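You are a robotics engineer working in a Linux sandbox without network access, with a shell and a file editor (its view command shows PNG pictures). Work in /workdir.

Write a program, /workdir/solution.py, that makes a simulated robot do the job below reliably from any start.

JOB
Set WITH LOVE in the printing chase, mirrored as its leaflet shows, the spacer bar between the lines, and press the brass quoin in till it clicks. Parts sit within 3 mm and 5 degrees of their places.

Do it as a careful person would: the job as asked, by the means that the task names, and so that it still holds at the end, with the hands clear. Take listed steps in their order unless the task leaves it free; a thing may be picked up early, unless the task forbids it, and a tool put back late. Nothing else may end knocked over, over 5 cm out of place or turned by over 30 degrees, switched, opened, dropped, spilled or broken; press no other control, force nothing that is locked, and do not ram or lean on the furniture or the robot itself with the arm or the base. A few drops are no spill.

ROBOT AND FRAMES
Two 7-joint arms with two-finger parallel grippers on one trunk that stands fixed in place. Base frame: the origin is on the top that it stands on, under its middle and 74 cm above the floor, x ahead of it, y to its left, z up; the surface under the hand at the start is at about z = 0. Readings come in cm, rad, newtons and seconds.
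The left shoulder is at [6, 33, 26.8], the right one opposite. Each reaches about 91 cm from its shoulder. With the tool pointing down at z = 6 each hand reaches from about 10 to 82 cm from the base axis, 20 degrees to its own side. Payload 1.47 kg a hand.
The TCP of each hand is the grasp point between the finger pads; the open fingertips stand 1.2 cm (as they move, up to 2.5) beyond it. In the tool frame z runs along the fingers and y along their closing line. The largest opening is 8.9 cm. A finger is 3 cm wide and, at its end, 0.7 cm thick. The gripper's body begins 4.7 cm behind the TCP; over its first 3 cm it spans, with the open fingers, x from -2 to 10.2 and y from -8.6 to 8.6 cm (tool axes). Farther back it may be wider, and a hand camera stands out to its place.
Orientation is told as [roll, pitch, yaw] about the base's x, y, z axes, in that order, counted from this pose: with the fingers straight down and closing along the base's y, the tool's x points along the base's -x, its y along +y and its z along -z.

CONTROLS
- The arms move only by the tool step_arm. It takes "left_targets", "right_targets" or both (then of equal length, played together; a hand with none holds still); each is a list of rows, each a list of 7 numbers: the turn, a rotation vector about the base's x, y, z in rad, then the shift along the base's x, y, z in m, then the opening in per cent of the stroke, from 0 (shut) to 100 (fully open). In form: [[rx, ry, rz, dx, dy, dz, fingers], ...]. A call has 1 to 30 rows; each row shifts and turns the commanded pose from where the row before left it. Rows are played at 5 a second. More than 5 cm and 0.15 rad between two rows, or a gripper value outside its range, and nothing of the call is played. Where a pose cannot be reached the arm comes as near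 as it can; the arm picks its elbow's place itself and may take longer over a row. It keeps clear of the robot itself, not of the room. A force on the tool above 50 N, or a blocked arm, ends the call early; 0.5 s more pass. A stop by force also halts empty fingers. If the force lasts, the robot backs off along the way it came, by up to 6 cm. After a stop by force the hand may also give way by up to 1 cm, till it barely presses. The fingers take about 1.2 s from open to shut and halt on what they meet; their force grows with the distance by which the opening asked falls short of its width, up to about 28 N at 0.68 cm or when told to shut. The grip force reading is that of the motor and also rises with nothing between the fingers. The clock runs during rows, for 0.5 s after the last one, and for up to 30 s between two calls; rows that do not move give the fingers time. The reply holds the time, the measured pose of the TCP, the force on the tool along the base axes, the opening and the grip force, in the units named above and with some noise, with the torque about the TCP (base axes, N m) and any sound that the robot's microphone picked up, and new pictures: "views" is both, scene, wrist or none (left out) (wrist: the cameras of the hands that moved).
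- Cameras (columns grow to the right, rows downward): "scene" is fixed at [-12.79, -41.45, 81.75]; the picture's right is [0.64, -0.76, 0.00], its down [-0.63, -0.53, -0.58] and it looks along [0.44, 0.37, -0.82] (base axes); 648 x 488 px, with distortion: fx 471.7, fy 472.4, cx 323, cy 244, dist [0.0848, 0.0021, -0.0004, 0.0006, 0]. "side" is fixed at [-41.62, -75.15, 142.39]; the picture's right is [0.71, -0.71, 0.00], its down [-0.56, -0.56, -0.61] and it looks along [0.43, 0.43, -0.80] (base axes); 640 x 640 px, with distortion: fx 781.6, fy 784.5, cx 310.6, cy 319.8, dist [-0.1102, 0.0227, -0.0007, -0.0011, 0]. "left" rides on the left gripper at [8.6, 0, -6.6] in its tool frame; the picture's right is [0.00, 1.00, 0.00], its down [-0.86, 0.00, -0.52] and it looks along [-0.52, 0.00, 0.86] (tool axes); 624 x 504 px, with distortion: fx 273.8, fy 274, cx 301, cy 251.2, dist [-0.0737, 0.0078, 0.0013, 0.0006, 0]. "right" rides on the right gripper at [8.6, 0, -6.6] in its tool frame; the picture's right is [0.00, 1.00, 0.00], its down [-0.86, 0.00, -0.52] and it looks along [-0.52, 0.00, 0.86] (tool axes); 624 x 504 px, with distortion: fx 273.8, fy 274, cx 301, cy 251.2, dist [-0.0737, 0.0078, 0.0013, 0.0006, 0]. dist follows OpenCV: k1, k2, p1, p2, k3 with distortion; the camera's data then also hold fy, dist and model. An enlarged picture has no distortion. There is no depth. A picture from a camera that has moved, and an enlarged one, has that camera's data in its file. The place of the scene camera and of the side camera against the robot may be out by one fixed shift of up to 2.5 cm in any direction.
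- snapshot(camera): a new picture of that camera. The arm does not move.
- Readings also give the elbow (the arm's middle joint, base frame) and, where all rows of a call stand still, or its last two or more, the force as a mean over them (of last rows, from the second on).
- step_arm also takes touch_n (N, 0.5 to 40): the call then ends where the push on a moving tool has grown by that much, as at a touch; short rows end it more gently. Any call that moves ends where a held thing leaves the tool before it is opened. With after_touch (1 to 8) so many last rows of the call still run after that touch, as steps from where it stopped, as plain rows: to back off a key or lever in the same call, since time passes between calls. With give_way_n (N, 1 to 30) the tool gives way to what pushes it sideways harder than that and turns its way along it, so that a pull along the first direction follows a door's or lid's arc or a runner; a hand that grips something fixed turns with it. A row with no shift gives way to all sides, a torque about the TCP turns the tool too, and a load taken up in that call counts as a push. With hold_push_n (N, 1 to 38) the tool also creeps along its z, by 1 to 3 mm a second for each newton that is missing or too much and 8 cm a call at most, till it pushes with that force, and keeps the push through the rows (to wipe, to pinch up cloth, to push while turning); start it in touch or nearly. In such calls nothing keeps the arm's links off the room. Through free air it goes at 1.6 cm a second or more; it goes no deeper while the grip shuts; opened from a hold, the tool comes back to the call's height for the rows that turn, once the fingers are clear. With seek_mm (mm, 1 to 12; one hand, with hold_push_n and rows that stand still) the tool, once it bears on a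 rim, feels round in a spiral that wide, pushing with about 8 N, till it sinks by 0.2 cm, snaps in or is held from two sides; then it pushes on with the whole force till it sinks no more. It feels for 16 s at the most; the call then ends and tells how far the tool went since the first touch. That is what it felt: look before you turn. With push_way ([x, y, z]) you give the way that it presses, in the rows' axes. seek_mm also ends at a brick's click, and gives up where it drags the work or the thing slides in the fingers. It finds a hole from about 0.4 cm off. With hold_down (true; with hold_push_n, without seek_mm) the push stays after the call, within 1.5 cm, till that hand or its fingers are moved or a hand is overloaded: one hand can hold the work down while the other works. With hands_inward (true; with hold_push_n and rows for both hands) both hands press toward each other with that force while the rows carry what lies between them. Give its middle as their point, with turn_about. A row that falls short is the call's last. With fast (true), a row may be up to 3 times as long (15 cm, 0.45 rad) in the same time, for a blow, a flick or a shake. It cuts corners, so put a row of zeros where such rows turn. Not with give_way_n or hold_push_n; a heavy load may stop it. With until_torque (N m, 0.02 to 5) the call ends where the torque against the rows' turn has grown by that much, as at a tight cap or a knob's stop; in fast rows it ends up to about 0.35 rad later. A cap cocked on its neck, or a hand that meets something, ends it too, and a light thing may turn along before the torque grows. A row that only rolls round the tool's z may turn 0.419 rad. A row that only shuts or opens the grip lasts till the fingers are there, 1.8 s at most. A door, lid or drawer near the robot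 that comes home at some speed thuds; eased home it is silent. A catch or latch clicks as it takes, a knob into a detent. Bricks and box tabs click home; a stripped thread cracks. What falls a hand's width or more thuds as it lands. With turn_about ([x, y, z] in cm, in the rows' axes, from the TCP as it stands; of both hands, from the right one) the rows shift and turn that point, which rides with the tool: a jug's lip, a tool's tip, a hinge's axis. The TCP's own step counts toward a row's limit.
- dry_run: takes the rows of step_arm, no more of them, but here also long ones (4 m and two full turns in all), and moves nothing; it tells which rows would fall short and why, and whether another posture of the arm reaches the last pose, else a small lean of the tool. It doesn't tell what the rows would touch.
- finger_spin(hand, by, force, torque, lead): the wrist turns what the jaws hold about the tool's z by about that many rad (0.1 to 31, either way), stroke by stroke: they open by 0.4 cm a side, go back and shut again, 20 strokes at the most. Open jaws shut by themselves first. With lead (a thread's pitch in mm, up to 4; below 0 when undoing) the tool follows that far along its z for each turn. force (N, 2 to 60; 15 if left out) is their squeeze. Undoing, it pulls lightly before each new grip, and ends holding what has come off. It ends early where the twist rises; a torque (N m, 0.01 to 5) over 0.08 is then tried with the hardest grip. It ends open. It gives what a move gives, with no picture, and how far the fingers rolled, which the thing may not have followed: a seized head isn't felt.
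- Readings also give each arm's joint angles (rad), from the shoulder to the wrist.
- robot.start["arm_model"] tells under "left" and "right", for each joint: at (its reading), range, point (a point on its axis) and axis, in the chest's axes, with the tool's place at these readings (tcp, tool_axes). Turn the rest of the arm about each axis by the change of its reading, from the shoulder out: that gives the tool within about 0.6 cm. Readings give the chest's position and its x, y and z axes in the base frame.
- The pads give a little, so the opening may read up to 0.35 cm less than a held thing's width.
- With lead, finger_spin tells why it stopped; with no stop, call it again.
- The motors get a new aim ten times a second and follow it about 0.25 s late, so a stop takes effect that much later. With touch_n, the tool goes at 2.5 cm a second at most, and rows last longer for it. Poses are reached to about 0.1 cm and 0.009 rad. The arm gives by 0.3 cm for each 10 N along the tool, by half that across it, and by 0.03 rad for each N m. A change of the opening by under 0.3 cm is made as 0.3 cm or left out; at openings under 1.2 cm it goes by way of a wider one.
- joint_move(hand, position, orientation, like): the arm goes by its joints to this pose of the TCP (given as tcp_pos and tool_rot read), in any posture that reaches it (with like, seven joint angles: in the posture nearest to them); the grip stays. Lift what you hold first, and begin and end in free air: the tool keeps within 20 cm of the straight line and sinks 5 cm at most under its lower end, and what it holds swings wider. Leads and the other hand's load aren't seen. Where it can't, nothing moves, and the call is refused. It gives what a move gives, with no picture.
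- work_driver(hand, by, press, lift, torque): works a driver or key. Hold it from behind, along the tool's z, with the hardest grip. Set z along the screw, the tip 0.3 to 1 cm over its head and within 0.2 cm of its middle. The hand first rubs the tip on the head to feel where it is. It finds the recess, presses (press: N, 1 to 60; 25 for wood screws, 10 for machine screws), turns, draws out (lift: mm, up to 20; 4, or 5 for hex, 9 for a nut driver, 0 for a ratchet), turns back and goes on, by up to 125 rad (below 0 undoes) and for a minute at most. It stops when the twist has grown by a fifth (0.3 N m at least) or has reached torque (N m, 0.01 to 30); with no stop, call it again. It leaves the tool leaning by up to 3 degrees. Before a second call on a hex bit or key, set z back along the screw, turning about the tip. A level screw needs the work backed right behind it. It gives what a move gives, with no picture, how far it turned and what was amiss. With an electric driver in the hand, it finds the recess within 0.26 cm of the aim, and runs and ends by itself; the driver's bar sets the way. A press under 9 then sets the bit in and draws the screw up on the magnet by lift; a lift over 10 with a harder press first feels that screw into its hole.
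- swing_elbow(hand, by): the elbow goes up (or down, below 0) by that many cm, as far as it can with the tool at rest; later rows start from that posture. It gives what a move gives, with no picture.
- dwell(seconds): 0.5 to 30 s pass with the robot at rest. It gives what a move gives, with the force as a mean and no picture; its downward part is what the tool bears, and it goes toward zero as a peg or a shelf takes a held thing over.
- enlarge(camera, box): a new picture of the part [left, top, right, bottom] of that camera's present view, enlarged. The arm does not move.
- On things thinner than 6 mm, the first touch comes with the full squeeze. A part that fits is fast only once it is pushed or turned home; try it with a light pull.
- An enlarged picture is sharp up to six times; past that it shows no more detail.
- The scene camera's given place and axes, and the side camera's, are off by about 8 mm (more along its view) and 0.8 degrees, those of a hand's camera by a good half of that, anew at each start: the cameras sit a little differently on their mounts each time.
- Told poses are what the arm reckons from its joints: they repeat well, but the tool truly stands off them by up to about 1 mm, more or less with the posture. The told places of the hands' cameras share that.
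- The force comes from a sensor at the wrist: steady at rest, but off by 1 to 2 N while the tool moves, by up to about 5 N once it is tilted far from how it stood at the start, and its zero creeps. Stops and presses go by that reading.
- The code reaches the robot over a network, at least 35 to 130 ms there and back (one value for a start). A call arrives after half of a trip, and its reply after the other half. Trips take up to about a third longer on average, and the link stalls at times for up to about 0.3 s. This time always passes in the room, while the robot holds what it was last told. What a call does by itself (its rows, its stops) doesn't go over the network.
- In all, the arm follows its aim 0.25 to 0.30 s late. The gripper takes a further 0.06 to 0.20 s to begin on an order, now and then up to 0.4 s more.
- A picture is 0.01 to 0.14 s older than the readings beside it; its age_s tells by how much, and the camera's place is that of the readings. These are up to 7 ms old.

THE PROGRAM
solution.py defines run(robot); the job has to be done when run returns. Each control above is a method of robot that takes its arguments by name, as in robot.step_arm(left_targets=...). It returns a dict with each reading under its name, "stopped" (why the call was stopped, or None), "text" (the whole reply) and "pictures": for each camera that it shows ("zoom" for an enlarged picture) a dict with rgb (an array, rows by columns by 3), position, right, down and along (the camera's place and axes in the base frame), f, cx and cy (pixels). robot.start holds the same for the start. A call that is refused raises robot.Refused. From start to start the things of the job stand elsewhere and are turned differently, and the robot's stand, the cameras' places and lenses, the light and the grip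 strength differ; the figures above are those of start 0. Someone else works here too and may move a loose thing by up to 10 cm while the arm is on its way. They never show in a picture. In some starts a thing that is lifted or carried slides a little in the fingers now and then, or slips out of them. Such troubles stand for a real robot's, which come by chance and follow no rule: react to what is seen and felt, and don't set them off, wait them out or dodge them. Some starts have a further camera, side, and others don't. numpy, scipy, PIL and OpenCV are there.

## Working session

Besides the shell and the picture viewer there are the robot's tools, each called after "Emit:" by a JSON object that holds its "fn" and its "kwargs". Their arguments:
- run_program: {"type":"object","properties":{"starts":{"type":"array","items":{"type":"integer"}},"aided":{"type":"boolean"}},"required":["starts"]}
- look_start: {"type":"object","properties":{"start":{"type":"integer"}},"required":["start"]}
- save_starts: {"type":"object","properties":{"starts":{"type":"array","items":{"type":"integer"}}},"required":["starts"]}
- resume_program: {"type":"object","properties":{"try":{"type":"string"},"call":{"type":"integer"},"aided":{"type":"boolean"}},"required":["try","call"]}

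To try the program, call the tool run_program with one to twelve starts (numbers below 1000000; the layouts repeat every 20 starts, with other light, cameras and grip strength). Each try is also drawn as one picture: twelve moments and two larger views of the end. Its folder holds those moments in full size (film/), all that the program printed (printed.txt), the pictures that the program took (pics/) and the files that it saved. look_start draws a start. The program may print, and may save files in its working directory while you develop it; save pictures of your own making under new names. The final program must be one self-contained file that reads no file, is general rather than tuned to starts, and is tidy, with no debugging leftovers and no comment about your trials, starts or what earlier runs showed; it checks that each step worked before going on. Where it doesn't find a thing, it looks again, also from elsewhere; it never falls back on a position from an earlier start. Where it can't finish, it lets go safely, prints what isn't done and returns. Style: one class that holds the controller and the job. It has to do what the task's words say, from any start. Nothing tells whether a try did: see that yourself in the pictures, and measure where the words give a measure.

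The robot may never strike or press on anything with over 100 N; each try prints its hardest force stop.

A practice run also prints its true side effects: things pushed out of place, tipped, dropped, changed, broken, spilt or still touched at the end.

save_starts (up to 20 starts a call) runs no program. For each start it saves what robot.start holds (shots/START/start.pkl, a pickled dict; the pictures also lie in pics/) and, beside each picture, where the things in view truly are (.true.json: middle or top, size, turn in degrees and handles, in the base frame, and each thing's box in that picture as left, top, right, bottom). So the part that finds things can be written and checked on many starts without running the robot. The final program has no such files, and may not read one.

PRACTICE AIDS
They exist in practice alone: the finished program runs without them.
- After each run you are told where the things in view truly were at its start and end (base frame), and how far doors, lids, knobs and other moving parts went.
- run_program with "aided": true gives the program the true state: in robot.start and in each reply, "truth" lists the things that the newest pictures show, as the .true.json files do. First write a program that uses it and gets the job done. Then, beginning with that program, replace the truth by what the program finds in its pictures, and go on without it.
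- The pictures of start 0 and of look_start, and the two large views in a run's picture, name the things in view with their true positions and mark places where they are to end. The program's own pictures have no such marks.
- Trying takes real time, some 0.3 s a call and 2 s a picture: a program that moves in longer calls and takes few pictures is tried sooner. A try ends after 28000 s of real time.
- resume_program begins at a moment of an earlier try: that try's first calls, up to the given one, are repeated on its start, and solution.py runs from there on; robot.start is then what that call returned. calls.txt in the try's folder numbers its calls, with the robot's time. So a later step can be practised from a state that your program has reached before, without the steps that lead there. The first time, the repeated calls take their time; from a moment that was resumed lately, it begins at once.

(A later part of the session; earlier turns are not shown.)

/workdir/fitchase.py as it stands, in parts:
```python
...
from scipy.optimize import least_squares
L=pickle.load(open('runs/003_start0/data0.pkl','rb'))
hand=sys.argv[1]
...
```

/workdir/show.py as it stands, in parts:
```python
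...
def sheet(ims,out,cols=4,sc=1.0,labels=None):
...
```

View /workdir/v/a.png

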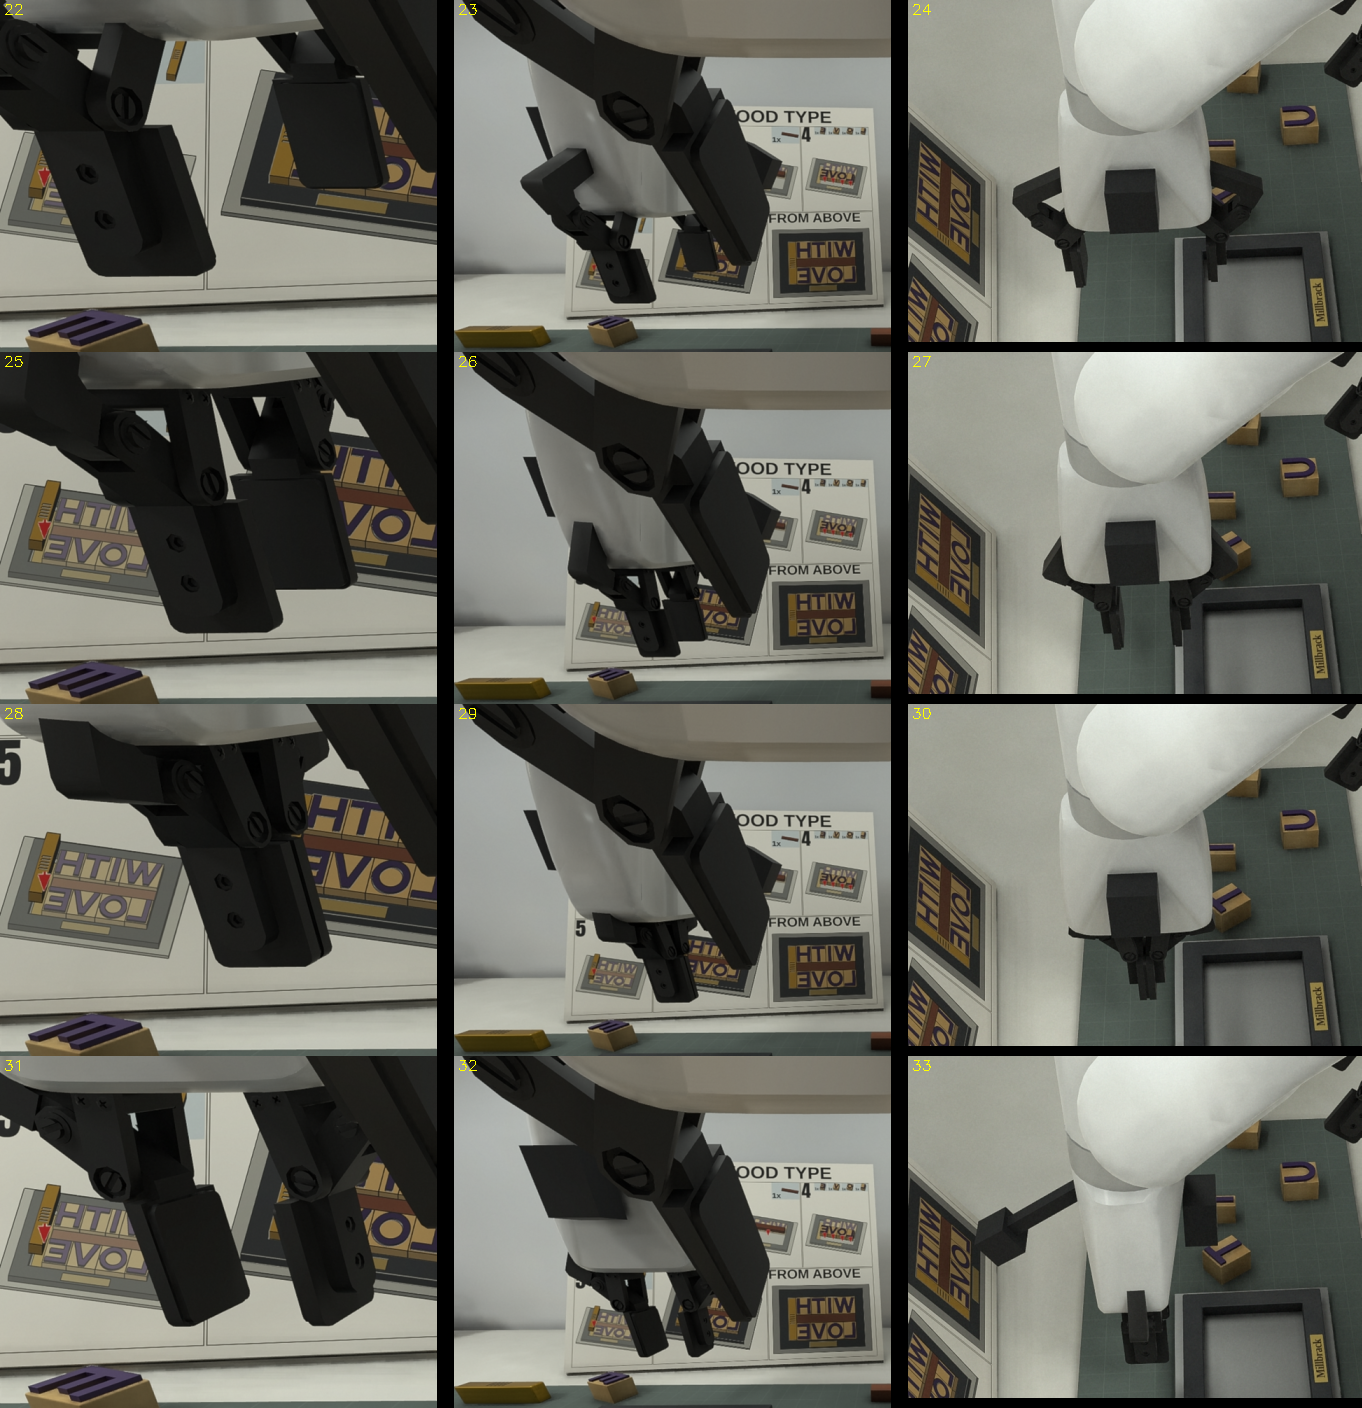

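```bash
cd /workdir; df -h . | tail -1; mkdir -p src; cat > src/a_geometry.py <<'EOF'
"""Sets WITH LOVE in the printing chase and locks it with the quoin.

Lengths are in cm, angles in rad, poses are 4 x 4 matrices. The chase's frame has x to the
right and y away from its name plate, with z measured from the table. A part's frame sits in
its middle and is parallel to the chase's when the part is in its place.
"""
from itertools import product
from types import SimpleNamespace as Record

import cv2
import numpy as np
from scipy.ndimage import gaussian_filter1d
from scipy.optimize import least_squares
from scipy.spatial.transform import Rotation

X, Y, Z = np.eye(3)
SIDE = {"left": 1, "right": -1}

# The chase and the board under it: half sizes and heights.
WELL = np.array([6.225, 4.1])
RIM = np.array([7.8, 5.68])
BED = np.array([9.0, 6.4])
BOARD = np.array([33.0, 12.0])
BOARD_MIDDLE = np.array([0.0, 2.0])
BOARD_Z, BED_Z, RIM_Z = 0.6, 1.3, 2.4
NAME_PLATE = (-2.52, 2.52, -5.45, -4.44)
BRASS_STRIP = (-6.04, -4.94, -3.52, 3.52)

# The gripper, in the tool's frame.
STROKE = 8.89
FINGERS_DOWN = np.diag([-1.0, 1.0, -1.0])
CAMERA_PLACE = np.array([8.6, 0.0, -6.6])
CAMERA_AXES = np.array([[0, 1, 0], [-0.8556, 0, -0.5176], [-0.5176, 0, 0.8556]]).T


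def turn(vector):
    return cv2.Rodrigues(np.asarray(vector, float))[0]


def turn_vector(matrix):
    return Rotation.from_matrix(matrix[:3, :3]).as_rotvec()


def frame(place=(0, 0, 0), axes=np.eye(3)):
    pose = np.eye(4)
    pose[:3, :3], pose[:3, 3] = axes, place
    return pose


def inverse(pose):
    return frame(-pose[:3, :3].T @ pose[:3, 3], pose[:3, :3].T)


def carry(pose, points):
    return np.asarray(points, float) @ pose[:3, :3].T + pose[:3, 3]


def shifted(pose, by):
    return frame(pose[:3, 3] + by, pose[:3, :3])


def nudged(pose, step):
    """The pose shifted by step[:3] and turned about its own origin by step[3:]."""
    return frame(pose[:3, 3] + step[:3], turn(step[3:]) @ pose[:3, :3])


def difference(pose, other):
    """The step that nudges other into pose."""
    return np.r_[pose[:3, 3] - other[:3, 3], turn_vector(pose[:3, :3] @ other[:3, :3].T)]


def unit(vectors):
    return vectors / np.maximum(np.linalg.norm(vectors, axis=-1, keepdims=True), 1e-9)


def tool_axes(yaw, pitch=0.0):
    """Fingers down, then pitched (camera side up), then turned about the vertical."""
    return turn(yaw * Z) @ turn(pitch * Y) @ FINGERS_DOWN


def yaw_and_lean(tool):
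    """Splits a tool's orientation into a turn about the vertical and a lean that follows it."""
    up = -tool[:3, 2]
    lean = unit(np.cross(Z, up)) * np.arccos(np.clip(up[2], -1, 1))
    level = turn(-lean) @ tool[:3, :3] @ FINGERS_DOWN
    return np.arctan2(level[1, 0], level[0, 0]), lean


def box(pose, low, high):
    low, high = np.asarray(low, float), np.asarray(high, float)
    return pose @ frame((low + high) / 2), np.abs(high - low) / 2


def corners(solid):
    pose, half = solid
    return carry(pose, np.array(list(product((-1, 1), repeat=3))) * half)


def clearance(boxes, others):
    """The least gap between two lists of boxes, by their separating axes; below 0 they overlap."""
    if not boxes or not others:
        return np.inf
    (a, half_a), (b, half_b) = (map(np.array, zip(*group)) for group in (boxes, others))
    shape = (len(a), len(b), 3, 3)
    axes_a = np.broadcast_to(a[:, None, :3, :3].swapaxes(2, 3), shape)
    axes_b = np.broadcast_to(b[None, :, :3, :3].swapaxes(2, 3), shape)
    crossed = np.cross(axes_a[:, :, :, None], axes_b[:, :, None]).reshape(*shape[:2], 9, 3)
    axes = unit(np.concatenate([axes_a, axes_b, crossed], axis=2))
    apart = np.abs(axes @ (b[None, :, :3, 3] - a[:, None, :3, 3])[..., None])[..., 0]
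    apart -= (np.abs(axes @ axes_a.swapaxes(2, 3)) * half_a[:, None, None]).sum(-1)
    apart -= (np.abs(axes @ axes_b.swapaxes(2, 3)) * half_b[None, :, None]).sum(-1)
    apart[np.linalg.norm(axes, axis=-1) < 0.5] = -np.inf
    return apart.max(-1).min()


def fingertip(opening):
    """How far the fingertips stand beyond the TCP; the fingers swing on 5.5 cm links."""
    return np.sqrt(5.5 ** 2 - (3.55 - (STROKE - opening) / 2) ** 2) - 3.0


def finger_boxes(tool, opening, sweep=0.0):
    """The pads and their backing, drawn out backward by sweep."""
    tip, inner = fingertip(opening), opening / 2
    return [box(tool, (-width, side * inner, tip - 4.3 - sweep), (width, side * (inner + depth), tip - short))
            for side in (-1, 1) for width, depth, short in ((1.55, 0.7, 0.0), (0.9, 1.25, 0.8))]


def hand_boxes(tool, opening, sweep=0.0):
    """The knuckles, the gripper's body, the wrist and the camera, drawn out backward by sweep."""
    tip, span = fingertip(opening), opening / 2 + 4.3
    shapes = [((-2.0, -5.4, -13.0), (2.0, 5.4, -4.7)), ((-5.6, -4.6, -26.0), (4.6, 4.6, -7.7)),
              ((7.0, -1.7, -9.0), (10.4, 1.7, -4.7)), ((3.0, -1.2, -16.0), (10.0, 1.2, -8.0)),
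              ((-1.7, -span, -8.0), (1.7, span, tip - 4.2))]
    return [box(tool, np.array(low) - sweep * Z, high) for low, high in shapes]


def chase_boxes(chase):
    """The bed and the four walls."""
    (well_x, well_y), (rim_x, rim_y) = WELL, RIM
    walls = [box(chase, (-rim_x, s * well_y, BED_Z), (rim_x, s * rim_y, RIM_Z)) for s in (-1, 1)]
    walls += [box(chase, (s * well_x, -rim_y, BED_Z), (s * rim_x, rim_y, RIM_Z)) for s in (-1, 1)]
    return [box(chase, (*-BED, BOARD_Z), (*BED, BED_Z))] + walls


def rectangle(left, right, near, far):
    return np.array([(left, near), (right, near), (right, far), (left, far)], float)


def centred(half):
    return rectangle(-half[0], half[0], -half[1], half[1])


def raised(outline, height):
    return np.c_[outline, np.full(len(outline), height)]


def along_outline(outline, spacing, margin):
    """Points along a counter-clockwise outline, with its direction and outward normal at each."""
    points, ways = [], []
    for start, end in zip(outline, np.roll(outline, -1, axis=0)):
        length = np.linalg.norm(end - start)
        count = max(1, round((length - 2 * margin) / spacing))
        keep = min(margin / length, 0.5)
        shares = keep + (1 - 2 * keep) * (np.arange(count) + 0.5) / count
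        points.append(start + shares[:, None] * (end - start))
        ways.append(np.tile((end - start) / length, (count, 1)))
    ways = raised(np.vstack(ways), 0.0)
    return np.vstack(points), ways, np.cross(ways, Z)
EOF
cat > src/b_pictures.py <<'EOF'


# ---------------------------------------------------------------- pictures

def project(view, points):
    local = carry(inverse(view.pose), points)
    return local[..., :2] / np.maximum(local[..., 2:], 0.3) * view.f + view.centre


def on_level(view, pixels, height):
    """Where the rays through these pixels meet a level plane."""
    flat = (np.asarray(pixels, float) - view.centre) / view.f
    rays = np.concatenate([flat, np.ones_like(flat[..., :1])], axis=-1) @ view.pose[:3, :3].T
    return view.pose[:3, 3] + rays * (height - view.pose[2, 3]) / np.minimum(rays[..., 2:], -1e-3)


def sample(image, pixels):
    """The image's values at these pixels, zero outside it."""
    where = np.float32(pixels).reshape(len(pixels), -1, 2)
    values = cv2.remap(image, where, None, cv2.INTER_LINEAR)
    return values.reshape(pixels.shape[:-1] + image.shape[2:])


def paint(image, pixels, value):
    cv2.fillPoly(image, [np.int32(np.round(np.clip(pixels, -9000, 9000) * 8))], value, shift=3)


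def open_view(view, boxes):
    """1 where neither the hand's own fingers nor these boxes fill the picture, else 0."""
    free = np.ones(view.rgb.shape[:2], np.float32)
    for solid in list(boxes) + view.fingers:
        points = corners(solid)
        if carry(inverse(view.pose), points)[:, 2].max() > 1:
            paint(free, cv2.convexHull(np.float32(project(view, points)))[:, 0], 0)
    return free


def tints(rgb):
    """Redness and yellowness, as log ratios that don't depend on the brightness."""
    logs = np.log(cv2.GaussianBlur(np.float32(rgb), (0, 0), 0.7) + 8)
    return logs[..., :2] - logs[..., 1:]


def cross_sections(view, image, points, ways, outward, offsets):
    """The image across each edge point, from inside to outside, with the pixels and normals."""
    pixels = project(view, points)
    tangents = unit(project(view, points + 0.01 * ways) - pixels)
    normals = tangents[:, ::-1] * (1, -1)
    normals *= np.where(((project(view, points + 0.01 * outward) - pixels) * normals).sum(1) < 0, -1, 1)[:, None]
    across = pixels[:, None] + offsets[:, None] * normals[:, None]
    return sum(sample(image, across + k * tangents[:, None]) for k in (-1.5, 0, 1.5)) / 3, pixels, normals


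def peaks(curves, offsets):
    """Place and height of each curve's top; the height is 0 where the top is at an end."""
    rows, best = np.arange(len(curves)), curves.argmax(1)
    middle = np.clip(best, 1, curves.shape[1] - 2)
    before, top, after = (curves[rows, middle + k] for k in (-1, 0, 1))
    fine = np.clip((after - before) / np.maximum(2 * (2 * top - before - after), 1e-9), -0.5, 0.5)
    return offsets[middle] + fine * (offsets[1] - offsets[0]), np.where(best == middle, top, 0)


def settle(pose, sightings, prior, spread, scatter):
    """Moves a pose till its edge points lie on the edges seen.

    A sighting is (view, points in the pose's frame, pixels seen, normals). spread tells how far
    the pose may stray from prior, scatter (cm) from where on an edge counts as a wrong one.
    Gives the pose and each point's miss in cm.
    """
    for _ in range(4):
        slopes, misses = [], []
        for view, points, seen, normals in sightings:
            world = carry(pose, points)
            local = carry(inverse(view.pose), world)
            flat = local[:, :2] / local[:, 2:]
            way = np.c_[normals, -(normals * flat).sum(1)] @ view.pose[:3, :3].T
            slopes.append(np.c_[way, np.cross(world - pose[:3, 3], way)])
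            misses.append((((seen - view.centre) / view.f - flat) * normals).sum(1) * local[:, 2])
        slopes, misses = np.vstack(slopes), np.concatenate(misses)
        weights = 1 / (1 + (misses / scatter) ** 2) ** 2 / (3 * scatter) ** 2
        hold = np.diag(1 / np.square(spread)) if np.ndim(spread) == 1 else spread
        step = np.linalg.solve(slopes.T @ (slopes * weights[:, None]) + hold,
                               slopes.T @ (weights * misses) + hold @ difference(prior, pose))
        pose = nudged(pose, step)
    return pose, misses - slopes @ step


# ---------------------------------------------------------------- the chase in a picture

def spot_chase(view, near, span, yaws):
    """The pose within span of a point that looks most like the chase, and how well it does."""
    scale, pad = 5, 12
    ticks = np.arange(-(span + pad) * scale, (span + pad) * scale + 1) / scale
    plan = np.stack([*np.meshgrid(ticks + near[0], ticks + near[1]), np.full((len(ticks),) * 2, RIM_Z)], -1)
    pixels = project(view, plan)
    light = np.log(cv2.blur(np.float32(view.rgb).mean(2), (3, 3)) + 20)
    tint = tints(view.rgb)
    image = sample(np.dstack([light, tint[..., 1] - 0.5 * tint[..., 0]]), pixels)
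    free = sample(open_view(view, []), pixels) > 0.99
    image[~free] = np.median(image[free], axis=0)
    floor_shift = (on_level(view, project(view, np.r_[near[:2], BED_Z]), RIM_Z) - np.r_[near[:2], RIM_Z])[:2]
    best = (-1.0, None)
    for yaw in yaws:
        pattern = np.zeros((2 * pad * scale + 1,) * 2 + (2,), np.float32)
        for outline, low, look in ((centred(BED), 1, (0.5, 0)), (centred(RIM), 0, (-0.4, 0)),
                                   (centred(WELL), 0, (0.7, 0)), (rectangle(*BRASS_STRIP), 1, (0.3, 0.8)),
                                   (rectangle(*NAME_PLATE), 0, (0.4, 0.7))):
            paint(pattern, (outline @ turn(yaw * Z)[:2, :2].T + low * floor_shift + pad) * scale, look)
        _, score, _, where = cv2.minMaxLoc(cv2.matchTemplate(image, pattern, cv2.TM_CCOEFF_NORMED))
        if score > best[0]:
            best = (score, frame([*(np.array(where) / scale - span + near[:2]), 0], turn(yaw * Z)))
    return best[::-1]


def chase_edges(eye):
    """The chase's edges that show from a point in its frame, and how the picture changes across them."""
    edges = []
    for name, outline, height in (("well", centred(WELL), RIM_Z), ("rim", centred(RIM), RIM_Z),
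                                  ("bed", centred(BED), BED_Z), ("plate", rectangle(*NAME_PLATE), RIM_Z + 0.02),
                                  ("strip", rectangle(*BRASS_STRIP), BED_Z + 0.02)):
        flat, ways, outward = along_outline(outline, 0.25, 0.2)
        points = raised(flat, height)
        facing = ((eye - points) * outward).sum(1) / (eye[2] - height)
        at_rim, at_bed = (np.abs(points + (eye - points) * (z - height) / (eye[2] - height))[:, :2]
                          for z in (RIM_Z, BED_Z))
        change = np.tile({"plate": (0.0, -1.0), "strip": (0.0, -1.0), "bed": (-1.0, 0.0)}.get(name, (1.0, 0.0)),
                         (len(points), 1))
        if name == "well":
            change[facing > 0] *= -1
            shows = (facing > 0) | (facing < -0.2)
        elif name == "rim":
            shows = (facing < 0) & (at_bed < BED - 0.2).all(1)
        elif name == "bed":
            shows = (at_rim > RIM + 0.2).any(1)
        else:
            shows = (at_rim < WELL - 0.15).all(1) | (name == "plate")
        edges.append([item[shows] for item in (points, ways, outward, change)])
    return [np.vstack(items) for items in zip(*edges)]


def fit_chase(view, chase, spread, hidden_by=(), reaches=(0.45, 0.25, 0.12, 0.08)):
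    """The chase's pose from its edges in one picture, and the share of them that was found."""
    rgb = np.float32(view.rgb)
    image = np.dstack([rgb.mean(2), rgb[..., :2].mean(2) - rgb[..., 2], open_view(view, hidden_by)])
    prior, share = chase, 0.0
    for reach in reaches:
        points, ways, outward, change = chase_edges(carry(inverse(chase), view.pose[:3, 3]))
        scale = view.f / np.linalg.norm(view.pose[:3, 3] - carry(chase, RIM_Z * Z))
        offsets = np.linspace(-1, 1, 25) * max(reach * scale, 3.0)
        axes = chase[:3, :3].T
        cuts, pixels, normals = cross_sections(view, image, carry(chase, points), ways @ axes, outward @ axes, offsets)
        rise = gaussian_filter1d((cuts[..., :2] * change[:, None]).sum(2), max(1.0, 0.8 / (offsets[1] - offsets[0])),
                                 axis=1, order=1, mode="nearest") / (offsets[1] - offsets[0])
        found, strength = peaks(rise, offsets)
        free = cuts[..., 2].min(1) > 0.99
        good = free & (strength > 2.0)
        if good.sum() < 30:
            return prior, 0.0
        seen = pixels + found[:, None] * normals
        chase, misses = settle(chase, [(view, points[good], seen[good], normals[good])], prior, spread, reach / 2.5)
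        share = (np.abs(misses) < 0.05).sum() / free.sum()
    return chase, share


def solve_mount(sights):
    """How a hand camera truly sits on its mount, and where the chase is for that hand.

    A sight is (the camera's told pose, the chase's pose in the camera's frame).
    """
    first = sights[0][0] @ sights[0][1]

    def unpack(values):
        return frame(values[:3], turn(values[3:6])), frame([*values[6:8], 0], turn(values[8] * Z))

    def misses(values):
        mount, chase = unpack(values)
        each = [difference(told @ mount @ seen, chase) / np.repeat([0.05, 0.003], 3) for told, seen in sights]
        return np.r_[np.ravel(each), values[:3] / 0.5, values[3:6] / 0.01]

    start = np.r_[np.zeros(6), first[:2, 3], np.arctan2(first[1, 0], first[0, 0])]
    result = least_squares(misses, start, loss="soft_l1", f_scale=2.0)
    return (*unpack(result.x), np.median(np.abs(result.fun)))
EOF
cat > off.py <<'EOF'
import glob,pickle,json,show,os
src=''.join(open(f).read() for f in sorted(glob.glob('/workdir/src/*.py')))
exec(compile(src,'main','exec'))
np.set_printoptions(suppress=True,precision=3,linewidth=170)
def mkview(p,mount=np.eye(4),opening=8.88):
    told=frame(p['position'],Rotation.from_matrix(np.array([p['right'],p['down'],p['along']]).T).as_matrix())
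    tool=told@inverse(frame(CAMERA_PLACE,CAMERA_AXES))
    return Record(rgb=p['rgb'],told=told,pose=told@mount,f=p['f'],centre=np.array([p['cx'],p['cy']]),fingers=finger_boxes(tool,opening),tool=tool)
EOF
cat > t1.py <<'EOF'
from off import *
import time
cal={}
for run,f,C in [('003_start0','data0',(25,-2)),('004_start10','data',(30,3))]:
    L=pickle.load(open(f'runs/{run}/{f}.pkl','rb'))
    for hand in SIDE:
        S=[]
        for l in L:
            if l['tag']!='chase' or l['hand']!=hand: continue
            v=mkview(l['pic']); t=time.time()
            c,sc=spot_chase(v,np.array(C)+[.5,-.7],2,[-np.pi/2])
            c2,sh=fit_chase(v,c,np.repeat([1,.03],3))
            S.append((v.told,inverse(v.pose)@c2)); print(round(sc,2),round(sh,2),end=' | ')
        m,c,e=solve_mount(S); print('\n',hand,difference(m,np.eye(4)),difference(c,frame([*C,0],turn(-Z*np.pi/2))),e)
        cal[run,hand]=m
        if run[2]=='3' and hand=='left': print(np.array([difference(t@m@s,c)*[1,1,1,57,57,57] for t,s in S]))
pickle.dump(cal,open('cal.pkl','wb'))
L=pickle.load(open(f'runs/005_start5/data.pkl','rb'))
c=frame([30,3,0],turn(-Z*np.pi/2))
for l in L[:22:2]:
    v=mkview(l['pic']); 
    c2,sh=fit_chase(v,c,np.repeat([1,.03],3)); c=c2; print(v.told[:3,3],difference(c2,frame([30,3,0],turn(-Z*np.pi/2)))*[1,1,1,57,57,57],round(sh,2))
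EOF
python3 t1.py
```

```text
/dev/vda        252G  1.7G   80G   3% /
0.55 0.59 | 0.53 0.99 | 0.54 0.58 | 0.47 1.0 | 0.53 1.0 | 0.37 1.0 | 0.41 0.98 | 0.38 0.99 | 0.45 0.96 | 0.57 0.47 | 0.58 0.55 | 0.55 0.58 | 0.43 1.0 | 
 left [ 0.118  0.344  0.121 -0.001 -0.005  0.   ] [-0.093 -0.025  0.     0.     0.    -0.007] 0.5415155462151885
[[-0.524  0.001 -0.003 -0.11   0.018 -0.005]
 [ 0.288  0.011 -0.053 -0.082  0.288  0.057]
 [-0.737  0.057  0.037 -0.126  0.028 -0.003]
 [ 0.093  0.063  0.013  0.181  0.113 -0.022]
 [ 0.111  0.057 -0.023 -0.034  0.222 -0.002]
 [ 0.085  0.078 -0.005  0.376  0.204  0.011]
 [ 0.038 -0.029  0.022  0.13  -0.031 -0.019]
 [ 0.037 -0.136  0.035 -0.079 -0.15  -0.009]
 [ 0.035  0.014  0.023  0.126 -0.093 -0.014]
 [-0.585  0.071  0.006 -0.063  0.038 -0.007]
 [-1.021 -0.031 -0.046  0.023  0.001 -0.013]
 [-0.614 -0.101  0.003 -0.052  0.037 -0.008]
 [ 0.204 -0.187 -0.058 -0.235  0.053  0.035]]
0.61 0.59 | 0.61 1.0 | 0.54 1.0 | 0.56 0.98 | 0.5 1.0 | 0.51 0.95 | 0.5 0.94 | 
 right [ 0.28  -0.068  0.612 -0.003 -0.004  0.004] [-0.193  0.213  0.     0.     0.    -0.006] 0.5606892780595165
0.56 0.92 | 0.47 0.95 | 0.53 1.0 | 0.49 0.97 | 0.52 1.0 | 0.42 0.97 | 0.55 1.0 | 
 left [-0.438  0.053  0.337 -0.008 -0.002 -0.002] [ 0.015  0.152  0.     0.     0.    -0.001] 0.17970240776718605
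0.35 0.97 | 0.27 0.99 | 0.43 0.46 | 0.41 0.45 | 
 right [-0.402 -0.153 -0.023 -0.006  0.002 -0.009] [-0.09  -0.406  0.     0.     0.     0.007] 0.6904223103455605
[29.98 -5.45 12.65] [-0.213  0.852 -0.45   0.239  0.264  0.194] 0.99
[30.08 -5.48 12.64] [-0.218  0.829 -0.457  0.238  0.307  0.184] 0.99
[30.16 -5.5  12.65] [-0.235  0.821 -0.433  0.252  0.339  0.203] 0.99
[30.16 -5.5  12.65] [-0.234  0.821 -0.432  0.253  0.334  0.204] 0.99
[30.08 -5.48 12.66] [-0.215  0.829 -0.424  0.228  0.294  0.174] 0.99
[30.07 -5.48 12.63] [-0.228  0.824 -0.449  0.192  0.241  0.19 ] 0.99
[30.28 -5.48 12.63] [-0.223  0.838 -0.429  0.226  0.357  0.232] 0.99
[30.27 -5.49 12.61] [-0.227  0.828 -0.447  0.22   0.353  0.207] 0.98
[30.08 -5.47 12.62] [-0.211  0.84  -0.439  0.249  0.3    0.178] 0.99
[30.17 -5.48 12.71] [-0.236  0.835 -0.432  0.226  0.338  0.197] 0.99
[30.16 -5.47 12.71] [-0.241  0.84  -0.426  0.223  0.311  0.206] 0.99
```

```bash
cd /workdir; python3 - <<'EOF'
s=open('src/b_pictures.py').read()
a=s.index("    floor_shift = "); b=s.index("        _, score, _, where")
s=s[:a]+'''    eye = view.pose[:3, 3]

    def drawn(outline, height, yaw):
        points = raised(outline, height) @ turn(yaw * Z).T + np.r_[near[:2], 0]
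        points += (eye - points) * (RIM_Z - height) / (eye[2] - height)
        return np.float32((points[:, :2] - near[:2] + pad) * scale)

    best = (-1.0, None)
    for yaw in yaws:
        pattern = np.zeros((2 * pad * scale + 1,) * 2 + (2,), np.float32)
        rim, well = ([drawn(centred(half), z, yaw) for z in (BED_Z, RIM_Z)] for half in (RIM, WELL))
        paint(pattern, drawn(centred(BED), BED_Z, yaw), (0.5, 0))
        paint(pattern, cv2.convexHull(np.vstack(rim))[:, 0], (-0.5, 0))
        paint(pattern, cv2.intersectConvexConvex(*well)[1][:, 0], (0.7, 0))
        paint(pattern, drawn(rectangle(*BRASS_STRIP), BED_Z, yaw), (0.3, 0.8))
        paint(pattern, drawn(rectangle(*NAME_PLATE), RIM_Z, yaw), (0.4, 0.7))
'''+s[b:]
s=s.replace('''def solve_mount''','''def find_chase(view, near, span, yaws):
    """The chase's pose in a picture that shows most of it, or None."""
    rough, _ = spot_chase(view, near, span, yaws)
    for offset in product((0, -0.6, 0.6), repeat=2):
        chase, share = fit_chase(view, shifted(rough, [*offset, 0]), np.repeat([1.0, 0.03], 3))
        if share > 0.82:
            return chase
    return None


def solve_mount''')
open('src/b_pictures.py','w').write(s)
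s=open('t1.py').read()
s=s[:s.index("L=pickle.load(open(f'runs/005")]
s=s.replace("c2,sh=fit_chase(v,c,np.repeat([1,.03],3))","c2,sh=fit_chase(v,c,np.repeat([1,.03],3)); c2=find_chase(v,np.array(C)+[.5,-.7],2,[-np.pi/2])")
open('t1.py','w').write(s)
EOF
python3 t1.py
cat > t2.py <<'EOF'
from off import *
cal=pickle.load(open('cal.pkl','rb'))
def ortho(v,T,hw,hh,s):
    u=(np.arange(int(2*hw*s))+.5)/s-hw; w=hh-(np.arange(int(2*hh*s))+.5)/s
    return sample(v.rgb,project(v,carry(T,np.stack([*np.meshgrid(u,w),np.zeros((len(w),len(u)))],-1))))
L0=pickle.load(open('runs/003_start0/data0.pkl','rb')); L1=pickle.load(open('runs/004_start10/data.pkl','rb'))
items=[('w',0,32.3,29.5,2.9,-99),('h',0,38.9,24.5,2.9,-11),('y',0,20,27.1,2.9,-89),('e',0,41.2,12.7,2.3,-95),('i',0,35.4,-4.1,2.9,27),('v',0,38.7,-25.4,2.9,-89),('u',0,20,-24.3,2.9,-88),('o',1,22.5,20.6,2.9,-175),('t',1,20.3,-11.2,2.9,-170),('l',1,23.1,-28.9,2.9,-136)]
ims=[]
for n,r,x,y,z,yaw in items:
    l=[l for l in (L0,L1)[r] if l['tag']==n][0]
    v=mkview(l['pic'],cal[('003_start0','004_start10')[r],l['hand']])
    T=frame([x,y,z],turn(Z*np.radians(yaw)))
    im=ortho(v,T,2.3,1.9,100); t=tints(im); m=np.uint8(t[...,1]<-.05)*np.uint8(t[...,0]>0.05)
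    cs,_=cv2.findContours(m,cv2.RETR_CCOMP,cv2.CHAIN_APPROX_NONE); cs=[c for c in cs if len(c)>150]
    big=np.vstack(cs)[:,0]; mid=(big.min(0)+big.max(0))/2
    print(n,'bbox',(big.max(0)-big.min(0)+1)/100,'off',(mid-[229.5,189.5])/100)
    for c in cs:
        p=cv2.approxPolyDP(c,3.5,True)[:,0]
        print('   ',[tuple(q) for q in (((p-mid)*[1,-1])/100).round(2).tolist()] if n not in 'ou' else cv2.boundingRect(c))
    ims.append(im)
show.sheet(ims,'v/a.png',4)
EOF
python3 t2.py
```

```text
0.73 0.98 | 0.67 0.99 | 0.68 1.0 | 0.63 1.0 | 0.63 1.0 | 0.6 1.0 | 0.58 0.98 | 0.53 0.99 | 0.6 0.96 | 0.71 0.99 | 0.71 1.0 | 0.7 1.0 | 0.62 1.0 | 
 left [ 0.043  0.224  0.057 -0.001 -0.004 -0.003] [ 0.067 -0.094  0.     0.     0.    -0.003] 0.29534014091893523
[[ 0.    -0.003 -0.005 -0.077  0.     0.059]
 [ 0.008  0.019 -0.013 -0.049  0.265  0.038]
 [-0.025 -0.019  0.046 -0.196  0.208  0.035]
 [-0.     0.003  0.016  0.185  0.258 -0.04 ]
 [ 0.01   0.006  0.017 -0.013  0.256 -0.02 ]
 [-0.009  0.028 -0.048  0.401  0.15  -0.028]
 [ 0.01  -0.012  0.018  0.173 -0.045 -0.038]
 [ 0.007 -0.009  0.031 -0.039 -0.13  -0.029]
 [-0.015 -0.007  0.019  0.163 -0.118 -0.034]
 [-0.001  0.005 -0.004 -0.023  0.492  0.051]
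 [ 0.048 -0.029 -0.054 -0.136 -0.12   0.038]
 [-0.011  0.01   0.027  0.081  0.156 -0.048]
 [-0.019  0.009 -0.062 -0.257  0.091  0.016]]
0.78 0.96 | 0.76 1.0 | 0.68 1.0 | 0.66 0.98 | 0.7 1.0 | 0.67 0.95 | 0.67 0.94 | 
 right [ 0.135 -0.206  0.519 -0.003 -0.005  0.005] [-0.018  0.058  0.     0.     0.    -0.007] 0.4601024371365061
0.69 0.92 | 0.71 0.95 | 0.63 1.0 | 0.64 0.97 | 0.69 1.0 | 0.55 0.97 | 0.68 1.0 | 
 left [-0.438  0.053  0.337 -0.008 -0.002 -0.002] [ 0.015  0.152  0.     0.     0.    -0.001] 0.18007828115551572
0.44 0.97 | 0.45 0.99 | 0.48 0.96 | 0.48 0.99 | 
 right [-0.503 -0.175 -0.681 -0.008  0.001 -0.007] [ 0.085 -0.077  0.     0.     0.     0.004] 0.33803305279404505
w bbox [3.7  2.95] off [ 0.05  -0.075]
    [(-1.84, 1.47), (-1.08, -1.43), (-0.52, -1.45), (-0.0, 0.3), (0.46, -1.46), (1.02, -1.46), (1.84, 1.43), (1.32, 1.43), (0.76, -0.39), (0.28, 1.44), (-0.28, 1.43), (-0.8, -0.36), (-1.3, 1.46)]
h bbox [2.49 2.94] off [0.085 0.04 ]
    [(-1.2, 1.46), (-1.24, -1.42), (-0.72, -1.44), (-0.68, -0.26), (0.51, -0.26), (0.69, -0.32), (0.69, -1.44), (1.19, -1.46), (1.24, 1.42), (0.72, 1.44), (0.68, 0.26), (-0.46, 0.26), (-0.69, 0.32), (-0.69, 1.46)]
y bbox [2.92 2.93] off [ 0.04  -0.075]
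    [(-1.44, 1.46), (-0.28, -0.1), (-0.26, -1.46), (0.26, -1.45), (0.26, -0.09), (1.46, 1.44), (0.78, 1.44), (-0.02, 0.48), (-0.8, 1.45)]
e bbox [2.22 2.93] off [ 0.06  -0.105]
    [(1.08, 1.45), (-1.1, 1.43), (-1.08, 0.92), (0.52, 0.93), (0.56, 0.88), (0.57, 0.49), (0.54, 0.27), (-0.8, 0.24), (-0.76, -0.27), (0.56, -0.27), (0.56, -0.9), (-1.08, -0.93), (-1.08, -1.46), (1.1, -1.43)]
i bbox [0.55 2.92] off [0.015 0.06 ]
    [(-0.26, 1.44), (-0.25, -1.44), (0.24, -1.46), (0.25, 1.44)]
v bbox [2.66 2.93] off [-0.03  -0.035]
    [(-1.32, 1.45), (-0.3, -1.46), (0.28, -1.46), (1.32, 1.46), (0.76, 1.45), (-0.0, -0.65), (-0.78, 1.45)]
u bbox [2.6  2.95] off [-0.04  -0.055]
    (96, 37, 260, 295)
o bbox [2.8  2.93] off [-0.01   0.185]
    (89, 62, 280, 293)
    (145, 116, 170, 186)
t bbox [2.38 2.93] off [0.    0.125]
    [(-1.18, 1.46), (-1.18, 0.94), (-0.34, 0.93), (-0.28, 0.89), (-0.28, -1.45), (0.24, -1.46), (0.28, 0.9), (1.18, 0.92), (1.18, 1.42), (1.0, 1.46)]
l bbox [2.05 2.94] off [-0.035 -0.02 ]
    [(0.99, 1.46), (0.48, 1.46), (0.46, -0.9), (-0.98, -0.92), (-1.01, -1.44), (1.0, -1.44)]
```

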